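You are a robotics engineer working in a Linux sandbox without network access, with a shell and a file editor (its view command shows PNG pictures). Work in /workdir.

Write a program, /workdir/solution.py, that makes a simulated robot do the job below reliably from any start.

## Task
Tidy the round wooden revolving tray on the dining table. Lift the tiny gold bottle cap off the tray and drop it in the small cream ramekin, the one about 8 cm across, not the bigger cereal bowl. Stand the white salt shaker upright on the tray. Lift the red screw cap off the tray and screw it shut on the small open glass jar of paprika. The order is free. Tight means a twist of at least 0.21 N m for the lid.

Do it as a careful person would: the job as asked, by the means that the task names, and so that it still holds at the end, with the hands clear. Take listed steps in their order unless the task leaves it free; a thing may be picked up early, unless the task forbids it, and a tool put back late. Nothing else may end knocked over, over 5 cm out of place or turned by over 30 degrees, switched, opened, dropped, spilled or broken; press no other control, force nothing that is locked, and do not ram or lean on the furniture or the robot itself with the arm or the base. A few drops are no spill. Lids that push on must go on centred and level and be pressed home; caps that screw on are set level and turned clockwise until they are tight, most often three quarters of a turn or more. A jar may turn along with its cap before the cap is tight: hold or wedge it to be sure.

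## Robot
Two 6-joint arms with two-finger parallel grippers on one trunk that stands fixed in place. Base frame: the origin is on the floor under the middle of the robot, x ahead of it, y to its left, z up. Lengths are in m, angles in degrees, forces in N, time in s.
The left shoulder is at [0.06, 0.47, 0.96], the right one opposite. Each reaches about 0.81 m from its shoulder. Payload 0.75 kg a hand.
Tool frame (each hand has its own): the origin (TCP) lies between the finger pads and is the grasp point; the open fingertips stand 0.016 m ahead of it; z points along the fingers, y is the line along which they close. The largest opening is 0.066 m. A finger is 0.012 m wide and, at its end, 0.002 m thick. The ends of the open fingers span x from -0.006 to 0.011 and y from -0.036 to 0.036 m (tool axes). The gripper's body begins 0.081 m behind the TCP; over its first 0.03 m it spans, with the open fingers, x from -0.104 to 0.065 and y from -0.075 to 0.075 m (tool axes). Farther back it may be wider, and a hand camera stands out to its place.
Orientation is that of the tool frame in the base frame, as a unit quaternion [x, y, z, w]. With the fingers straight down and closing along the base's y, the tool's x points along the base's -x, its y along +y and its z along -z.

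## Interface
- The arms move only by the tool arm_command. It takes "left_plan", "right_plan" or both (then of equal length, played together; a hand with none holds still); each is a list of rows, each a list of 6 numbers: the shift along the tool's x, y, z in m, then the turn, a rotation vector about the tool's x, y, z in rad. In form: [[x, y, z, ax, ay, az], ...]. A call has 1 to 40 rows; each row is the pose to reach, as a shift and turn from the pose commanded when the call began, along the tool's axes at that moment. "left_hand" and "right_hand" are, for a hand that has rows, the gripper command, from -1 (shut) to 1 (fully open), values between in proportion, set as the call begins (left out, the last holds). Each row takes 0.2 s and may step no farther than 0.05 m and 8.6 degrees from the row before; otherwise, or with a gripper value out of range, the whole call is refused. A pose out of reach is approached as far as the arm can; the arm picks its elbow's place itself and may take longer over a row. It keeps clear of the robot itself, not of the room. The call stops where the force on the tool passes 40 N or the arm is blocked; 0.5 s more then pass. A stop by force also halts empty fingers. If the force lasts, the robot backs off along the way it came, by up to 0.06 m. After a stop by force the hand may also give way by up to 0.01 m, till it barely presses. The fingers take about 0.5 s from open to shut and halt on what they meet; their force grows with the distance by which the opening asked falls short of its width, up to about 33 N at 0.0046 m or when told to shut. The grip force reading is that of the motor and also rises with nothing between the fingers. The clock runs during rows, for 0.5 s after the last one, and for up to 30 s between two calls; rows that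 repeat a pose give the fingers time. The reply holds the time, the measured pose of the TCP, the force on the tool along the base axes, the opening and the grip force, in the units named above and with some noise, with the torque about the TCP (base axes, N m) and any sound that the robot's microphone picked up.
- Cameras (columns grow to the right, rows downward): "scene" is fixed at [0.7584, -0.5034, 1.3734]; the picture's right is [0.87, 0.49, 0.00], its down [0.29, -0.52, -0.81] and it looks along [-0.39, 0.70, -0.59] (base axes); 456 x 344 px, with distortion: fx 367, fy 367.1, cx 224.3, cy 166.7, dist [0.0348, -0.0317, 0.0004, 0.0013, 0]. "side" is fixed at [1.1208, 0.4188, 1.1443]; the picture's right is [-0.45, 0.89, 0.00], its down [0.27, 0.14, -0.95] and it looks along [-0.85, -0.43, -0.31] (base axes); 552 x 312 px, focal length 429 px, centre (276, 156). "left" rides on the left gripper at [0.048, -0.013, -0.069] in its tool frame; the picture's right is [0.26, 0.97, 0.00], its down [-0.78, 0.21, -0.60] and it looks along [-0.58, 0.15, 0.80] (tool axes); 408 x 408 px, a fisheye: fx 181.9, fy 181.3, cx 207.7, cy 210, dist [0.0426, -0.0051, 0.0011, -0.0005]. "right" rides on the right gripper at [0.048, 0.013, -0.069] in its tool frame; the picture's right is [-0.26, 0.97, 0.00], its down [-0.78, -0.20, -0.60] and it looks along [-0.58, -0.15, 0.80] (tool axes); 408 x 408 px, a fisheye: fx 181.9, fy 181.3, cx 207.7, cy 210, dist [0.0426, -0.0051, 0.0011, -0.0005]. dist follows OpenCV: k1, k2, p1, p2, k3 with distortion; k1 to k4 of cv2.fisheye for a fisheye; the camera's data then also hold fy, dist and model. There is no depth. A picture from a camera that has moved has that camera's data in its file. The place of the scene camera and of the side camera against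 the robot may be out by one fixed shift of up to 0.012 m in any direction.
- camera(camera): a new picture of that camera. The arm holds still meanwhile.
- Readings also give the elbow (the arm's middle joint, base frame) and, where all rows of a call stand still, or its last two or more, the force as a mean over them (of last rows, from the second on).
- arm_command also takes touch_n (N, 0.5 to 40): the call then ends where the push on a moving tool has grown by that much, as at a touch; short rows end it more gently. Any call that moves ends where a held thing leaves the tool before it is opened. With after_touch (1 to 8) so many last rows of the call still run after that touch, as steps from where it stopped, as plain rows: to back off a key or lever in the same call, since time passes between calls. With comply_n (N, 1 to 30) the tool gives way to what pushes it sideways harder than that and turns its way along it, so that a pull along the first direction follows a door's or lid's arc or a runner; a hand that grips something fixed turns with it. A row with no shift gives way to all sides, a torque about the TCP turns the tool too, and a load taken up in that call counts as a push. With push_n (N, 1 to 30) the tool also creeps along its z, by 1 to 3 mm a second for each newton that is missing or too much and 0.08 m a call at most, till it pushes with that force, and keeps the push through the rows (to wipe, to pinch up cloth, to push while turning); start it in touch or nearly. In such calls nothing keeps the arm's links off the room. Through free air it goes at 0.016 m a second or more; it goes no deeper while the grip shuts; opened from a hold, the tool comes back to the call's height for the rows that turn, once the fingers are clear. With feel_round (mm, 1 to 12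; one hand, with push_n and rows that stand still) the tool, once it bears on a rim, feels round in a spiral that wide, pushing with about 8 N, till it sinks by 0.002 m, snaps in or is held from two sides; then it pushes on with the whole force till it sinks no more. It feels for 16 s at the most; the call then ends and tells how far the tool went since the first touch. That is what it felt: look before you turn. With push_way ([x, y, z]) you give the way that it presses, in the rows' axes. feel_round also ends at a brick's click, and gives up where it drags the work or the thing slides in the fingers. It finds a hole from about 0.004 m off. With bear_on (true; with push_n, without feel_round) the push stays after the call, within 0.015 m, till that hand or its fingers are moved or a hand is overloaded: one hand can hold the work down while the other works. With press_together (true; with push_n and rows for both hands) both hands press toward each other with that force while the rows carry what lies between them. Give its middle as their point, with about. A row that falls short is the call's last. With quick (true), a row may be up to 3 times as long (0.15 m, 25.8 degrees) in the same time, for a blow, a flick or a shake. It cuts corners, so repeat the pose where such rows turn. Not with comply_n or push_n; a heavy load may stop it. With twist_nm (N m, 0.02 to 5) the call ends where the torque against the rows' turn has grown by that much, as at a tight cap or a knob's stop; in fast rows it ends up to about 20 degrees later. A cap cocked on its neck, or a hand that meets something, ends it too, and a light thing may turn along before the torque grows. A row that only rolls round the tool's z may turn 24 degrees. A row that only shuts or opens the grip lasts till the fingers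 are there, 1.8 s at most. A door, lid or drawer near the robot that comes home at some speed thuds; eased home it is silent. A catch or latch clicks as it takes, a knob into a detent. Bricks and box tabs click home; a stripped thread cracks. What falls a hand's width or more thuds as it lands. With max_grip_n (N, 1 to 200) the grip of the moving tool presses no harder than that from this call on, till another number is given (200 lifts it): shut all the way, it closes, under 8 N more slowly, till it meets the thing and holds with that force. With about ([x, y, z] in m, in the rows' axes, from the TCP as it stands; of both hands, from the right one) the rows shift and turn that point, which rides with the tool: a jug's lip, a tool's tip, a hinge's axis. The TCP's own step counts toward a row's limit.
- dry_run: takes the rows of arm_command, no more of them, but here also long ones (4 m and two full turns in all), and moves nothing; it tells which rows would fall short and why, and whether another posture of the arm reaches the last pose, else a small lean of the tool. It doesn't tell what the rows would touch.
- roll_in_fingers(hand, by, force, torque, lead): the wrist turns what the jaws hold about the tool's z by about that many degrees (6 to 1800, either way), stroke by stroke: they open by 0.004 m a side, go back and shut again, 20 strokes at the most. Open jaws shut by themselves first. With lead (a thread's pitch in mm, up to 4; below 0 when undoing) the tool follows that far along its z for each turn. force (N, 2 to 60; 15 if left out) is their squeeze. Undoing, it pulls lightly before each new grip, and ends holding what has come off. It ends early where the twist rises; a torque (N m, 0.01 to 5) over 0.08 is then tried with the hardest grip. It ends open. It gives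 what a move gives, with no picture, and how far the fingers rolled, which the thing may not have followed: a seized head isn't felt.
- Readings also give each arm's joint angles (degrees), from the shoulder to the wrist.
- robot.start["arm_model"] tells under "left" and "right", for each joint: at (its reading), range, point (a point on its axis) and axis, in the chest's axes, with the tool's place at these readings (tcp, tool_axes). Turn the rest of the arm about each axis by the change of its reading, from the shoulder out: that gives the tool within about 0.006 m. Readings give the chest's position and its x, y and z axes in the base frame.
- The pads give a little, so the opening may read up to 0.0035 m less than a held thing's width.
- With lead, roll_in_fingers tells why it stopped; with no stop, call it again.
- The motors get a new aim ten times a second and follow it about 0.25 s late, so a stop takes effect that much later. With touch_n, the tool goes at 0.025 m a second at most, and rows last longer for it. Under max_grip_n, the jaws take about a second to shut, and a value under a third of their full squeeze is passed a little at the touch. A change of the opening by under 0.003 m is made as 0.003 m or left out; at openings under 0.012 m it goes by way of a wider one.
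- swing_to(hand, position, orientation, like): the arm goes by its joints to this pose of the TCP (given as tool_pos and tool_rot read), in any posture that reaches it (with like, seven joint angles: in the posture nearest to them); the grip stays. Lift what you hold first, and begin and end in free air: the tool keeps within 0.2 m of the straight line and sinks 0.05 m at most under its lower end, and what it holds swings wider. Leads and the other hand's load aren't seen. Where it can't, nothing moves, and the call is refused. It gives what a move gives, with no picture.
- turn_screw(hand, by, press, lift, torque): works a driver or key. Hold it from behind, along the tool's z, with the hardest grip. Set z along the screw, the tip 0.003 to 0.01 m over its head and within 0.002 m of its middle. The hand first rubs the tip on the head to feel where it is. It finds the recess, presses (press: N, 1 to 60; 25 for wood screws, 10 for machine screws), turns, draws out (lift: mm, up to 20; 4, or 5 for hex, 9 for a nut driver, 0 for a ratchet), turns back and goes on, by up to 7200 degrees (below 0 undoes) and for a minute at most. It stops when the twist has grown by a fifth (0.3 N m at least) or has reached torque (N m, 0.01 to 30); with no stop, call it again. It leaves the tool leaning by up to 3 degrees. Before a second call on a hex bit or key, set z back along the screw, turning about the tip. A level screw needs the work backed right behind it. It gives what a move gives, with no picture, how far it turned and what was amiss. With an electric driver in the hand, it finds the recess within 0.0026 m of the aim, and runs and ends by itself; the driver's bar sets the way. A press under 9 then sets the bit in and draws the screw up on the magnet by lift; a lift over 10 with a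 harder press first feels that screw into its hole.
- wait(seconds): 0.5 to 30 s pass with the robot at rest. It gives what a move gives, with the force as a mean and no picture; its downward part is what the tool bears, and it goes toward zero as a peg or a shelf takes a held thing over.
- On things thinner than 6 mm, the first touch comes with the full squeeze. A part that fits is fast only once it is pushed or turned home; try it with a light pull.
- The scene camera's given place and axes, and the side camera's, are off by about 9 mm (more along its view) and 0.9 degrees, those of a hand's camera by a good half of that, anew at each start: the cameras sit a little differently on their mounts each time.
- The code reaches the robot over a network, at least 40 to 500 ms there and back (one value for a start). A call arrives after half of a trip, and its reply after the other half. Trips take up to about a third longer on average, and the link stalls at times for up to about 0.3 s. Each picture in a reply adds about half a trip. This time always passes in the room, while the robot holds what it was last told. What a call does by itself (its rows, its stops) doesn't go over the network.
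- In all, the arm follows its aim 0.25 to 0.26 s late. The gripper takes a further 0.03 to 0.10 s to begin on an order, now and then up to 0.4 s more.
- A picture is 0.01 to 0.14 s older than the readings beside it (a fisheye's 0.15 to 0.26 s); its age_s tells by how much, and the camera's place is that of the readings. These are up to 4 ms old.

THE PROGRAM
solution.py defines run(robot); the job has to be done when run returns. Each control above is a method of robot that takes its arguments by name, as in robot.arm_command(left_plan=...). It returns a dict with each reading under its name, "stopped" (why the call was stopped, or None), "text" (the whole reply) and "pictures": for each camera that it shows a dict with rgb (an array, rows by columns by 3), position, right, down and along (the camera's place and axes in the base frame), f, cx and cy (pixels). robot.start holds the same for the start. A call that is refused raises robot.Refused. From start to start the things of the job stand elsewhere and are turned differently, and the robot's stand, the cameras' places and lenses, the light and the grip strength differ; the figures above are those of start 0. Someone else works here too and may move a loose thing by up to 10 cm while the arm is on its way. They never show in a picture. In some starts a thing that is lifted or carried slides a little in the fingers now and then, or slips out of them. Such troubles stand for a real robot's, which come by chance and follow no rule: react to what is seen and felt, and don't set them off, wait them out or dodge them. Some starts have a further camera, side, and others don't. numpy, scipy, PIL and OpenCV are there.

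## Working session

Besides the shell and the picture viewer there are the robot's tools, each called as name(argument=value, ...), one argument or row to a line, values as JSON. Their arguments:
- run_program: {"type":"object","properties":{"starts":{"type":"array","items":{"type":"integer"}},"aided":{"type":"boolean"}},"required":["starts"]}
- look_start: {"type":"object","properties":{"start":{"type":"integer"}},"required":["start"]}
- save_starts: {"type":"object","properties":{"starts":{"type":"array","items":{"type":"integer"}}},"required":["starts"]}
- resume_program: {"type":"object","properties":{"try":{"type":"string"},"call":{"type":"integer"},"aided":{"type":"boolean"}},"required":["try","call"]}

Start 0 reads:
time: 0.0
left_tool_pos: [0.2983, 0.1917, 1.0882]
left_tool_rot: [0.0, 1.0, 0.005, -0.004]
left_force: [-0.3, 0.3, 0.2]
left_torque: [0.05, 0.01, -0.01]
left_finger_gap: 0.0659
left_grasp_force: 0.0
left_joint angles: [49.5, 2.0, 0.0, 82.1, 0.0, 96.5, 49.4]
left_elbow: [0.106, 0.417, 1.258]
right_tool_pos: [0.3489, -0.0573, 0.9759]
right_tool_rot: [0.0, 1.0, -0.005, -0.004]
right_force: [1.2, 1.0, 0.5]
right_torque: [-0.06, 0.05, -0.01]
right_finger_gap: 0.0659
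right_grasp_force: 0.1
right_joint angles: [55.0, 31.3, 0.0, 60.7, 0.0, 88.9, 54.9]
right_elbow: [0.1791, -0.301, 1.1859]
chest position: [0.0001, -0.0, 0.9601]
chest axes: [[1.0, 0.0, 0.0], [0.0, 1.0, 0.0], [0.0, 0.0, 1.0]]
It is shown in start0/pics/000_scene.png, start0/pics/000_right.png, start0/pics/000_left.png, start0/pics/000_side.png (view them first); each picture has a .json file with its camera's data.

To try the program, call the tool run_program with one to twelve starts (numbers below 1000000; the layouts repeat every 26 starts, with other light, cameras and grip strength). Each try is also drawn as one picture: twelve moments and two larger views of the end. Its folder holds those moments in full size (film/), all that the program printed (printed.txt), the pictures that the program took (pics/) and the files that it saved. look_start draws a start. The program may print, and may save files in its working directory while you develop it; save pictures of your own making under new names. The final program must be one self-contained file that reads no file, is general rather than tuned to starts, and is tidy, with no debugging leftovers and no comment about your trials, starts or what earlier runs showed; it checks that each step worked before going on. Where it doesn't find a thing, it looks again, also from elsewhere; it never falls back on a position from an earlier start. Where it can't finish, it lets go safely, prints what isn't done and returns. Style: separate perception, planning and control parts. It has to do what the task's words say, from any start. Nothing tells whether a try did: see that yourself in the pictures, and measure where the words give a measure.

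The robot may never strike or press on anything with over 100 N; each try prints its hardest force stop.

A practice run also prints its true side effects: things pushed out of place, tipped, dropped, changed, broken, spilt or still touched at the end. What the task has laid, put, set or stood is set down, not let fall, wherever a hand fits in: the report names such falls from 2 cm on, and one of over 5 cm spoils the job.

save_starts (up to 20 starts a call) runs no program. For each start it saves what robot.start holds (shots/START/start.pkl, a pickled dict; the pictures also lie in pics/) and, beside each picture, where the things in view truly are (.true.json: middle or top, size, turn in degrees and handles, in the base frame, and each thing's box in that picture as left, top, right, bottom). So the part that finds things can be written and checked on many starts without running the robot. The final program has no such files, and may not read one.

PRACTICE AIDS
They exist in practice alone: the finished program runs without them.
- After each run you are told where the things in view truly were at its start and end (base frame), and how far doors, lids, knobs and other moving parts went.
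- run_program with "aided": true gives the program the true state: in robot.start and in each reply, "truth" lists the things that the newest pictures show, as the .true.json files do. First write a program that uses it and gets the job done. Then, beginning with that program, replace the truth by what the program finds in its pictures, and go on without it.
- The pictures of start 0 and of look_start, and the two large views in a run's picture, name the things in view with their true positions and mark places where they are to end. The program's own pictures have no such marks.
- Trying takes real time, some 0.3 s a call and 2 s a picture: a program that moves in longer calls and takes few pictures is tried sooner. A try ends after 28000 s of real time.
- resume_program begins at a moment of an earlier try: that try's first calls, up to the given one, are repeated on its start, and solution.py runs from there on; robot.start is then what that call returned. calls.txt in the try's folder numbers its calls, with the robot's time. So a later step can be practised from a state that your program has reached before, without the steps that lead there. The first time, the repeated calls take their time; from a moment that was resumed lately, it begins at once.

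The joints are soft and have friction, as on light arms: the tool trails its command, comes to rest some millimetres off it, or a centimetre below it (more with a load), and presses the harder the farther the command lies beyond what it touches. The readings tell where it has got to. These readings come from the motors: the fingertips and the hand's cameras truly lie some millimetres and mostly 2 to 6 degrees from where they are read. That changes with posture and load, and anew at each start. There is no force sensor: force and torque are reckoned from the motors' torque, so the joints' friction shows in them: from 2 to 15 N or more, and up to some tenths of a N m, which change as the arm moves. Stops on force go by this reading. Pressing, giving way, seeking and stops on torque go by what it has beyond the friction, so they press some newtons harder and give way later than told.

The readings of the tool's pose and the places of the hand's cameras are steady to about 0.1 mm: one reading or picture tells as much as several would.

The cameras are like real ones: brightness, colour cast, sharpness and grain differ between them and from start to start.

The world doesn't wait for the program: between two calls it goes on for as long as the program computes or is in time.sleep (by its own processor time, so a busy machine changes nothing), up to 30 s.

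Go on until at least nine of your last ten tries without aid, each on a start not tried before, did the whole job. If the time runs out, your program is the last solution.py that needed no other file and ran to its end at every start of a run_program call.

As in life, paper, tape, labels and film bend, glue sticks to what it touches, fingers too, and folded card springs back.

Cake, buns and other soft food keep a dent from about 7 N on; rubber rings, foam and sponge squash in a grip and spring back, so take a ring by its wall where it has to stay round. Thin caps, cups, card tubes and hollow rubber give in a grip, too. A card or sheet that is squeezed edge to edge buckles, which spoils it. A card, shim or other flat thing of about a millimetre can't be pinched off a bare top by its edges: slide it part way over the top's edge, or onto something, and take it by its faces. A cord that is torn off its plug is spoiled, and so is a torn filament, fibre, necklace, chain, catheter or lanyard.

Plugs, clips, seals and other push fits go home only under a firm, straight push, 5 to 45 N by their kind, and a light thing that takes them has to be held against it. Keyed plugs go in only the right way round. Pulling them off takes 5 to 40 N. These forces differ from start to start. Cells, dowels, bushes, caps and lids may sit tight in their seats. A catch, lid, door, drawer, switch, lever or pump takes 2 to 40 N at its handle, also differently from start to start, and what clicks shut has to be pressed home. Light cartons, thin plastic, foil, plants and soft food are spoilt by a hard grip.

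```bash
cd /workdir; ls -laR . | head -50; cat start0/pics/*.json; nproc; free -g; python3 -c "import cv2, scipy, numpy; print(cv2.__version__, scipy.__version__, numpy.__version__)"; pip list 2>/dev/null
```

```text
.:
total 16
drwxr-xr-x  4 agent agent 4096 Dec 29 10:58 .
drwxr-xr-x 22 root  root  4096 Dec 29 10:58 ..
drwxr-xr-x  2 agent agent 4096 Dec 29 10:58 pics
drwxr-xr-x  3 agent agent 4096 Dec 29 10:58 start0

./pics:
total 8
drwxr-xr-x 2 agent agent 4096 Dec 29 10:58 .
drwxr-xr-x 4 agent agent 4096 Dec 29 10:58 ..

./start0:
total 12
drwxr-xr-x 3 agent agent 4096 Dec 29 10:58 .
drwxr-xr-x 4 agent agent 4096 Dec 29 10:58 ..
drwxr-xr-x 2 agent agent 4096 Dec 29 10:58 pics

./start0/pics:
total 1044
drwxr-xr-x 2 agent agent   4096 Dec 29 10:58 .
drwxr-xr-x 3 agent agent   4096 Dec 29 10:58 ..
-rw-r--r-- 1 agent agent    275 Jan  1  1970 000_left.json
-rw-r--r-- 1 agent agent 260792 Jan  1  1970 000_left.png
-rw-r--r-- 1 agent agent    278 Jan  1  1970 000_right.json
-rw-r--r-- 1 agent agent 244006 Jan  1  1970 000_right.png
-rw-r--r-- 1 agent agent    275 Jan  1  1970 000_scene.json
-rw-r--r-- 1 agent agent 260652 Jan  1  1970 000_scene.png
-rw-r--r-- 1 agent agent    198 Jan  1  1970 000_side.json
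-rw-r--r-- 1 agent agent 273358 Jan  1  1970 000_side.png
{"position": [0.2503, 0.1783, 1.1572], "right": [-0.2545, 0.9671, 0.0088], "down": [0.7797, 0.1998, 0.5934], "along": [0.5722, 0.1579, -0.8048], "f": 181.9, "cx": 207.7, "cy": 210.0, "fy": 181.3, "dist": [0.0426, -0.0051, 0.0011, -0.0005], "model": "fisheye", "age_s": 0.199}{"position": [0.3015, -0.0448, 1.0454], "right": [0.2563, 0.9665, -0.0143], "down": [0.7803, -0.1982, 0.5932], "along": [0.5705, -0.1631, -0.8049], "f": 181.9, "cx": 207.7, "cy": 210.0, "fy": 181.3, "dist": [0.0426, -0.0051, 0.0011, -0.0005], "model": "fisheye", "age_s": 0.194}{"position": [0.7584, -0.5034, 1.3734], "right": [0.8729, 0.4879, 0.0], "down": [0.2881, -0.5155, -0.807], "along": [-0.3937, 0.7044, -0.5905], "f": 367.0, "cx": 224.3, "cy": 166.7, "fy": 367.1, "dist": [0.0348, -0.0317, 0.0004, 0.0013, 0], "model": "radial", "age_s": 0.114}{"position": [1.1208, 0.4188, 1.1443], "right": [-0.4489, 0.8936, 0.0], "down": [0.2745, 0.1379, -0.9516], "along": [-0.8504, -0.4272, -0.3072], "f": 428.6, "cx": 276.0, "cy": 156.0, "age_s": 0.116}2
               total        used        free      shared  buff/cache   available
Mem:               3           0           3           0           0           3
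Swap:              0           0           0
4.12.0 1.16.1 2.3.5
```

View /workdir/start0/pics/000_scene.png

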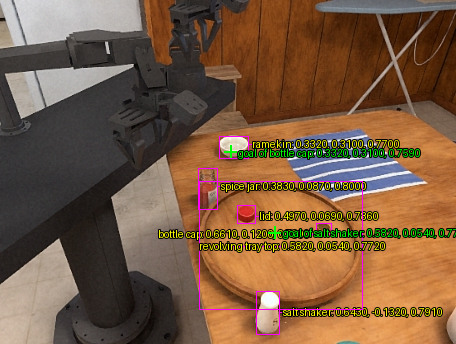

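View /workdir/start0/pics/000_right.png

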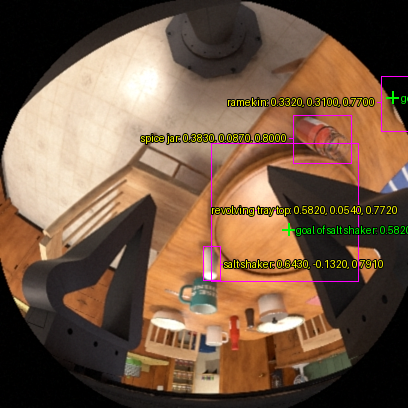

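View /workdir/start0/pics/000_left.png

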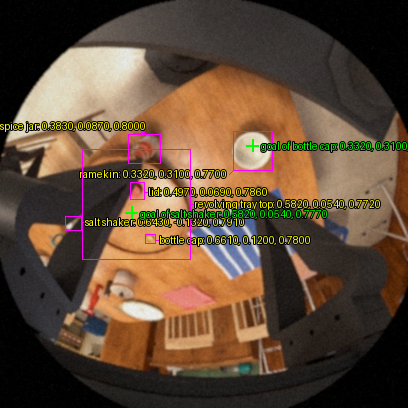

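View /workdir/start0/pics/000_side.png

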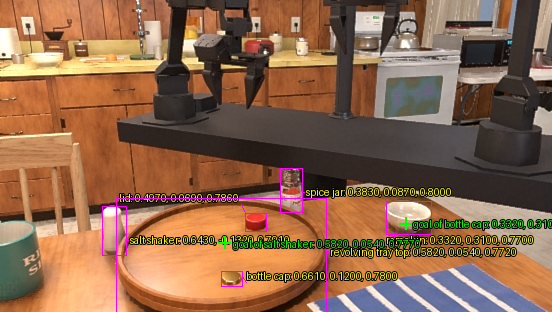

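save_starts(
  starts=[0,1,2,3,4,5,6,7,8,9,10,11,12,13,14,15,16,17,18,19],
)

```text
shots/0: start.pkl, pics/000_scene.true.json, pics/000_right.true.json, pics/000_left.true.json, pics/000_side.true.json
shots/1: start.pkl, pics/000_scene.true.json, pics/000_right.true.json, pics/000_left.true.json, pics/000_side.true.json
shots/2: start.pkl, pics/000_scene.true.json, pics/000_right.true.json, pics/000_left.true.json, pics/000_side.true.json
shots/3: start.pkl, pics/000_scene.true.json, pics/000_right.true.json, pics/000_left.true.json, pics/000_side.true.json
shots/4: start.pkl, pics/000_scene.true.json, pics/000_right.true.json, pics/000_left.true.json, pics/000_side.true.json
shots/5: start.pkl, pics/000_scene.true.json, pics/000_right.true.json, pics/000_left.true.json, pics/000_side.true.json
shots/6: start.pkl, pics/000_scene.true.json, pics/000_right.true.json, pics/000_left.true.json, pics/000_side.true.json
shots/7: start.pkl, pics/000_scene.true.json, pics/000_right.true.json, pics/000_left.true.json, pics/000_side.true.json
shots/8: start.pkl, pics/000_scene.true.json, pics/000_right.true.json, pics/000_left.true.json, pics/000_side.true.json
shots/9: start.pkl, pics/000_scene.true.json, pics/000_right.true.json, pics/000_left.true.json, pics/000_side.true.json
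shots/10: start.pkl, pics/000_scene.true.json, pics/000_right.true.json, pics/000_left.true.json, pics/000_side.true.json
shots/11: start.pkl, pics/000_scene.true.json, pics/000_right.true.json, pics/000_left.true.json, pics/000_side.true.json
shots/12: start.pkl, pics/000_scene.true.json, pics/000_right.true.json, pics/000_left.true.json, pics/000_side.true.json
shots/13: start.pkl, pics/000_scene.true.json, pics/000_right.true.json, pics/000_left.true.json, pics/000_side.true.json
shots/14: start.pkl, pics/000_scene.true.json, pics/000_right.true.json, pics/000_left.true.json, pics/000_side.true.json
shots/15: start.pkl, pics/000_scene.true.json, pics/000_right.true.json, pics/000_left.true.json, pics/000_side.true.json
shots/16: start.pkl, pics/000_scene.true.json, pics/000_right.true.json, pics/000_left.true.json, pics/000_side.true.json
shots/17: start.pkl, pics/000_scene.true.json, pics/000_right.true.json, pics/000_left.true.json, pics/000_side.true.json
shots/18: start.pkl, pics/000_scene.true.json, pics/000_right.true.json, pics/000_left.true.json, pics/000_side.true.json
shots/19: start.pkl, pics/000_scene.true.json, pics/000_right.true.json, pics/000_left.true.json, pics/000_side.true.json
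```

save_starts(
  starts=[20,21,22,23,24,25,26,27,28,29,30,31,32,33,34,35,36,37,38,39],
)

```text
shots/20: start.pkl, pics/000_scene.true.json, pics/000_right.true.json, pics/000_left.true.json, pics/000_side.true.json
shots/21: start.pkl, pics/000_scene.true.json, pics/000_right.true.json, pics/000_left.true.json, pics/000_side.true.json
shots/22: start.pkl, pics/000_scene.true.json, pics/000_right.true.json, pics/000_left.true.json, pics/000_side.true.json
shots/23: start.pkl, pics/000_scene.true.json, pics/000_right.true.json, pics/000_left.true.json, pics/000_side.true.json
shots/24: start.pkl, pics/000_scene.true.json, pics/000_right.true.json, pics/000_left.true.json, pics/000_side.true.json
shots/25: start.pkl, pics/000_scene.true.json, pics/000_right.true.json, pics/000_left.true.json, pics/000_side.true.json
shots/26: start.pkl, pics/000_scene.true.json, pics/000_right.true.json, pics/000_left.true.json, pics/000_side.true.json
shots/27: start.pkl, pics/000_scene.true.json, pics/000_right.true.json, pics/000_left.true.json, pics/000_side.true.json
shots/28: start.pkl, pics/000_scene.true.json, pics/000_right.true.json, pics/000_left.true.json, pics/000_side.true.json
shots/29: start.pkl, pics/000_scene.true.json, pics/000_right.true.json, pics/000_left.true.json, pics/000_side.true.json
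shots/30: start.pkl, pics/000_scene.true.json, pics/000_right.true.json, pics/000_left.true.json, pics/000_side.true.json
shots/31: start.pkl, pics/000_scene.true.json, pics/000_right.true.json, pics/000_left.true.json, pics/000_side.true.json
shots/32: start.pkl, pics/000_scene.true.json, pics/000_right.true.json, pics/000_left.true.json, pics/000_side.true.json
shots/33: start.pkl, pics/000_scene.true.json, pics/000_right.true.json, pics/000_left.true.json, pics/000_side.true.json
shots/34: start.pkl, pics/000_scene.true.json, pics/000_right.true.json, pics/000_left.true.json, pics/000_side.true.json
shots/35: start.pkl, pics/000_scene.true.json, pics/000_right.true.json, pics/000_left.true.json, pics/000_side.true.json
shots/36: start.pkl, pics/000_scene.true.json, pics/000_right.true.json, pics/000_left.true.json, pics/000_side.true.json
shots/37: start.pkl, pics/000_scene.true.json, pics/000_right.true.json, pics/000_left.true.json, pics/000_side.true.json
shots/38: start.pkl, pics/000_scene.true.json, pics/000_right.true.json, pics/000_left.true.json, pics/000_side.true.json
shots/39: start.pkl, pics/000_scene.true.json, pics/000_right.true.json, pics/000_left.true.json, pics/000_side.true.json
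```

```bash
cd /workdir; ls -R shots/0; for f in shots/0/pics/*.true.json; do echo $f; cat $f; echo; done; python3 -c "
import pickle, pprint
d=pickle.load(open('shots/0/start.pkl','rb'))
for k,v in d.items():
    if k=='pictures':
        for c,p in v.items(): print(c,{a:(b if a!='rgb' else b.shape) for a,b in p.items()})
    else: print(k, ':', v)
"
```

```text
shots/0:
pics
start.pkl

shots/0/pics:
000_left.json
000_left.png
000_left.true.json
000_right.json
000_right.png
000_right.true.json
000_scene.json
000_scene.png
000_scene.true.json
000_side.json
000_side.png
000_side.true.json
shots/0/pics/000_left.true.json
{"time_s": 0.0, "things": [{"name": "bottle cap", "centre": [0.661, 0.12, 0.78], "size": [0.029, 0.029, 0.006], "yaw": 167.0, "tilt": 0, "foot_top_z": [0.777, 0.783], "box": [145, 234, 155, 243]}, {"name": "ramekin", "centre": [0.332, 0.31, 0.77], "size": [0.084, 0.08, 0.041], "yaw": 108.0, "tilt": 0, "foot_top_z": [0.75, 0.791], "box": [233, 131, 272, 170]}, {"name": "salt shaker", "centre": [0.643, -0.132, 0.791], "size": [0.042, 0.042, 0.082], "yaw": 64.0, "tilt": 0, "foot_top_z": [0.75, 0.832], "box": [65, 216, 81, 230]}, {"name": "middle of the revolving tray", "top": [0.582, 0.054, 0.777], "size": [0.2, 0.2], "yaw": 45.0}, {"name": "spice jar", "centre": [0.383, 0.087, 0.8], "size": [0.043, 0.043, 0.1], "yaw": 165.0, "tilt": 0, "foot_top_z": [0.75, 0.85], "box": [128, 134, 160, 163]}, {"name": "lid", "centre": [0.497, 0.069, 0.786], "size": [0.039, 0.039, 0.018], "yaw": 45.0, "tilt": 0, "foot_top_z": [0.777, 0.795], "box": [130, 182, 144, 199]}, {"name": "revolving tray top", "centre": [0.582, 0.054, 0.772], "handles": [[0.699, 0.171, 0.786]], "moves": "turns", "axis": [0.0, 0.0, 1.0], "pivot": [0.582, 0.054, 0.77], "now": -0.0, "shut_open": [0.0,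 360.0], "box": [82, 149, 190, 259]}]}
shots/0/pics/000_right.true.json
{"time_s": 0.0, "things": [{"name": "bottle cap", "centre": [0.661, 0.12, 0.78], "size": [0.029, 0.029, 0.006], "yaw": 167.0, "tilt": 0, "foot_top_z": [0.777, 0.783]}, {"name": "ramekin", "centre": [0.332, 0.31, 0.77], "size": [0.084, 0.08, 0.041], "yaw": 108.0, "tilt": 0, "foot_top_z": [0.75, 0.791], "box": [381, 76, 415, 131]}, {"name": "salt shaker", "centre": [0.643, -0.132, 0.791], "size": [0.042, 0.042, 0.082], "yaw": 64.0, "tilt": 0, "foot_top_z": [0.75, 0.832], "box": [203, 246, 220, 280]}, {"name": "middle of the revolving tray", "top": [0.582, 0.054, 0.777], "size": [0.2, 0.2], "yaw": 45.0}, {"name": "spice jar", "centre": [0.383, 0.087, 0.8], "size": [0.043, 0.043, 0.1], "yaw": 165.0, "tilt": 0, "foot_top_z": [0.75, 0.85], "box": [293, 115, 351, 163]}, {"name": "lid", "centre": [0.497, 0.069, 0.786], "size": [0.039, 0.039, 0.018], "yaw": 45.0, "tilt": 0, "foot_top_z": [0.777, 0.795]}, {"name": "revolving tray top", "centre": [0.582, 0.054, 0.772], "handles": [[0.699, 0.171, 0.786]], "moves": "turns", "axis": [0.0, 0.0, 1.0], "pivot": [0.582, 0.054, 0.77], "now": -0.0, "shut_open": [0.0, 360.0], "box": [211, 143, 358, 281]}]}
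shots/0/pics/000_scene.true.json
{"time_s": 0.0, "things": [{"name": "bottle cap", "centre": [0.661, 0.12, 0.78], "size": [0.029, 0.029, 0.006], "yaw": 167.0, "tilt": 0, "foot_top_z": [0.777, 0.783], "box": [316, 223, 331, 234]}, {"name": "ramekin", "centre": [0.332, 0.31, 0.77], "size": [0.084, 0.08, 0.041], "yaw": 108.0, "tilt": 0, "foot_top_z": [0.75, 0.791], "box": [219, 136, 248, 158]}, {"name": "salt shaker", "centre": [0.643, -0.132, 0.791], "size": [0.042, 0.042, 0.082], "yaw": 64.0, "tilt": 0, "foot_top_z": [0.75, 0.832], "box": [256, 291, 279, 334]}, {"name": "middle of the revolving tray", "top": [0.582, 0.054, 0.777], "size": [0.2, 0.2], "yaw": 45.0}, {"name": "spice jar", "centre": [0.383, 0.087, 0.8], "size": [0.043, 0.043, 0.1], "yaw": 165.0, "tilt": 0, "foot_top_z": [0.75, 0.85], "box": [198, 168, 217, 209]}, {"name": "lid", "centre": [0.497, 0.069, 0.786], "size": [0.039, 0.039, 0.018], "yaw": 45.0, "tilt": 0, "foot_top_z": [0.777, 0.795], "box": [237, 205, 255, 223]}, {"name": "revolving tray top", "centre": [0.582, 0.054, 0.772], "handles": [[0.699, 0.171, 0.786]], "moves": "turns", "axis": [0.0, 0.0, 1.0], "pivot": [0.582, 0.054, 0.77], "now": -0.0, "shut_open": [0.0, 360.0], "box": [199, 181, 362, 309]}]}
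shots/0/pics/000_side.true.json
{"time_s": 0.0, "things": [{"name": "bottle cap", "centre": [0.661, 0.12, 0.78], "size": [0.029, 0.029, 0.006], "yaw": 167.0, "tilt": 0, "foot_top_z": [0.777, 0.783], "box": [221, 271, 242, 286]}, {"name": "ramekin", "centre": [0.332, 0.31, 0.77], "size": [0.084, 0.08, 0.041], "yaw": 108.0, "tilt": 0, "foot_top_z": [0.75, 0.791], "box": [386, 201, 431, 234]}, {"name": "salt shaker", "centre": [0.643, -0.132, 0.791], "size": [0.042, 0.042, 0.082], "yaw": 64.0, "tilt": 0, "foot_top_z": [0.75, 0.832], "box": [102, 206, 126, 255]}, {"name": "middle of the revolving tray", "top": [0.582, 0.054, 0.777], "size": [0.2, 0.2], "yaw": 45.0}, {"name": "spice jar", "centre": [0.383, 0.087, 0.8], "size": [0.043, 0.043, 0.1], "yaw": 165.0, "tilt": 0, "foot_top_z": [0.75, 0.85], "box": [280, 168, 302, 212]}, {"name": "lid", "centre": [0.497, 0.069, 0.786], "size": [0.039, 0.039, 0.018], "yaw": 45.0, "tilt": 0, "foot_top_z": [0.777, 0.795], "box": [245, 213, 266, 231]}, {"name": "revolving tray top", "centre": [0.582, 0.054, 0.772], "handles": [[0.699, 0.171, 0.786]], "moves": "turns", "axis": [0.0, 0.0, 1.0], "pivot": [0.582, 0.054, 0.77], "now": -0.0, "shut_open": [0.0, 360.0], "box": [116, 198, 326, 312]}]}
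stopped : None
text : time: 0.0
left_tool_pos: [0.2983, 0.1917, 1.0882]
left_tool_rot: [0.0, 1.0, 0.005, -0.004]
left_force: [-0.3, 0.3, 0.2]
left_torque: [0.05, 0.01, -0.01]
left_finger_gap: 0.0659
left_grasp_force: 0.0
left_joint angles: [49.5, 2.0, 0.0, 82.1, 0.0, 96.5, 49.4]
left_elbow: [0.106, 0.417, 1.258]
right_tool_pos: [0.3489, -0.0573, 0.9759]
right_tool_rot: [0.0, 1.0, -0.005, -0.004]
right_force: [1.2, 1.0, 0.5]
right_torque: [-0.06, 0.05, -0.01]
right_finger_gap: 0.0659
right_grasp_force: 0.1
right_joint angles: [55.0, 31.3, 0.0, 60.7, 0.0, 88.9, 54.9]
right_elbow: [0.1791, -0.301, 1.1859]
chest position: [0.0001, -0.0, 0.9601]
chest axes: [[1.0, 0.0, 0.0], [0.0, 1.0, 0.0], [0.0, 0.0, 1.0]]
time : 0.0
left_tool_pos : [0.2983, 0.1917, 1.0882]
left_tool_rot : [0.0, 1.0, 0.005, -0.004]
left_force : [-0.3, 0.3, 0.2]
left_torque : [0.05, 0.01, -0.01]
left_finger_gap : 0.0659
left_grasp_force : 0.0
left_joint angles : [49.5, 2.0, 0.0, 82.1, 0.0, 96.5, 49.4]
left_elbow : [0.106, 0.417, 1.258]
right_tool_pos : [0.3489, -0.0573, 0.9759]
right_tool_rot : [0.0, 1.0, -0.005, -0.004]
right_force : [1.2, 1.0, 0.5]
right_torque : [-0.06, 0.05, -0.01]
right_finger_gap : 0.0659
right_grasp_force : 0.1
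right_joint angles : [55.0, 31.3, 0.0, 60.7, 0.0, 88.9, 54.9]
right_elbow : [0.1791, -0.301, 1.1859]
chest position : [0.0001, -0.0, 0.9601]
chest axes : [[1.0, 0.0, 0.0], [0.0, 1.0, 0.0], [0.0, 0.0, 1.0]]
scene {'position': array([ 0.7584, -0.5034,  1.3734]), 'right': array([0.8729, 0.4879, 0.    ]), 'down': array([ 0.2881, -0.5155, -0.807 ]), 'along': array([-0.3937,  0.7044, -0.5905]), 'f': 367.0, 'cx': 224.3, 'cy': 166.7, 'fy': 367.1, 'dist': array([ 0.0348, -0.0317,  0.0004,  0.0013,  0.    ]), 'model': 'radial', 'age_s': 0.114, 'rgb': (344, 456, 3)}
right {'position': array([ 0.3015, -0.0448,  1.0454]), 'right': array([ 0.2563,  0.9665, -0.0143]), 'down': array([ 0.7803, -0.1982,  0.5932]), 'along': array([ 0.5705, -0.1631, -0.8049]), 'f': 181.9, 'cx': 207.7, 'cy': 210.0, 'fy': 181.3, 'dist': array([ 0.0426, -0.0051,  0.0011, -0.0005]), 'model': 'fisheye', 'age_s': 0.194, 'rgb': (408, 408, 3)}
left {'position': array([0.2503, 0.1783, 1.1572]), 'right': array([-0.2545,  0.9671,  0.0088]), 'down': array([0.7797, 0.1998, 0.5934]), 'along': array([ 0.5722,  0.1579, -0.8048]), 'f': 181.9, 'cx': 207.7, 'cy': 210.0, 'fy': 181.3, 'dist': array([ 0.0426, -0.0051,  0.0011, -0.0005]), 'model': 'fisheye', 'age_s': 0.199, 'rgb': (408, 408, 3)}
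side {'position': array([1.1208, 0.4188, 1.1443]), 'right': array([-0.4489,  0.8936,  0.    ]), 'down': array([ 0.2745,  0.1379, -0.9516]), 'along': array([-0.8504, -0.4272, -0.3072]), 'f': 428.6, 'cx': 276.0, 'cy': 156.0, 'age_s': 0.116, 'rgb': (312, 552, 3)}
arm_model : {'left': {'at': [49.46, 2.05, 0.0, 82.15, -0.01, 96.46, 49.38], 'range': [[-175.0, 175.0], [-104.0, 70.0], [0.0, 0.0], [2.0, 178.0], [-175.0, 175.0], [-105.0, 126.0], [-175.0, 175.0]], 'point': [[0.06, 0.47, -0.048], [0.06, 0.47, 0.0], [0.06, 0.47, 0.0], [0.1056, 0.4166, 0.2977], [0.235, 0.2654, 0.3179], [0.2997, 0.1898, 0.328], [0.2989, 0.1908, 0.2233]], 'axis': [[0.0, 0.0, -1.0], [0.7599, 0.65, 0.0], [0.0, 0.0, 0.0], [0.7599, 0.65, 0.0], [-0.6467, 0.756, -0.1011], [0.7599, 0.65, 0.0002], [0.0073, -0.0089, 0.9999]], 'slides': [False, False, False, False, False, False, False], 'tcp': [0.2983, 0.1916, 0.1283], 'tool_axes': [[-1.0, 0.0004, 0.0065], [0.0005, 1.0, 0.0089], [-0.0065, 0.0089, -0.9999]]}, 'right': {'at': [54.99, 31.27, 0.0, 60.65, 0.04, 88.89, 54.9], 'range': [[-175.0, 175.0], [-104.0, 70.0], [0.0, 0.0], [2.0, 178.0], [-175.0, 175.0], [-105.0, 126.0], [-175.0, 175.0]], 'point': [[0.06, -0.47, -0.0481], [0.06, -0.47, 0.0], [0.06, -0.47, 0.0], [0.1785, -0.3008, 0.2255], [0.2932, -0.137, 0.2188], [0.3505, -0.0552, 0.2154], [0.3496, -0.0563, 0.1107]], 'axis': [[0.0, 0.0, 1.0], [-0.8191, 0.5737, 0.0], [0.0, 0.0, 0.0], [-0.8191, 0.5737, 0.0], [0.5734, 0.8186, -0.0336], [-0.8191, 0.5737, 0.0006], [-0.0087, -0.0112, -0.9999]], 'slides': [False, False, False, False, False, False, False], 'tcp': [0.3489, -0.0574, 0.0157], 'tool_axes': [[-1.0, -0.0007, 0.0079], [-0.0008, 0.9999, -0.0112], [-0.0079, -0.0112, -0.9999]]}}
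```

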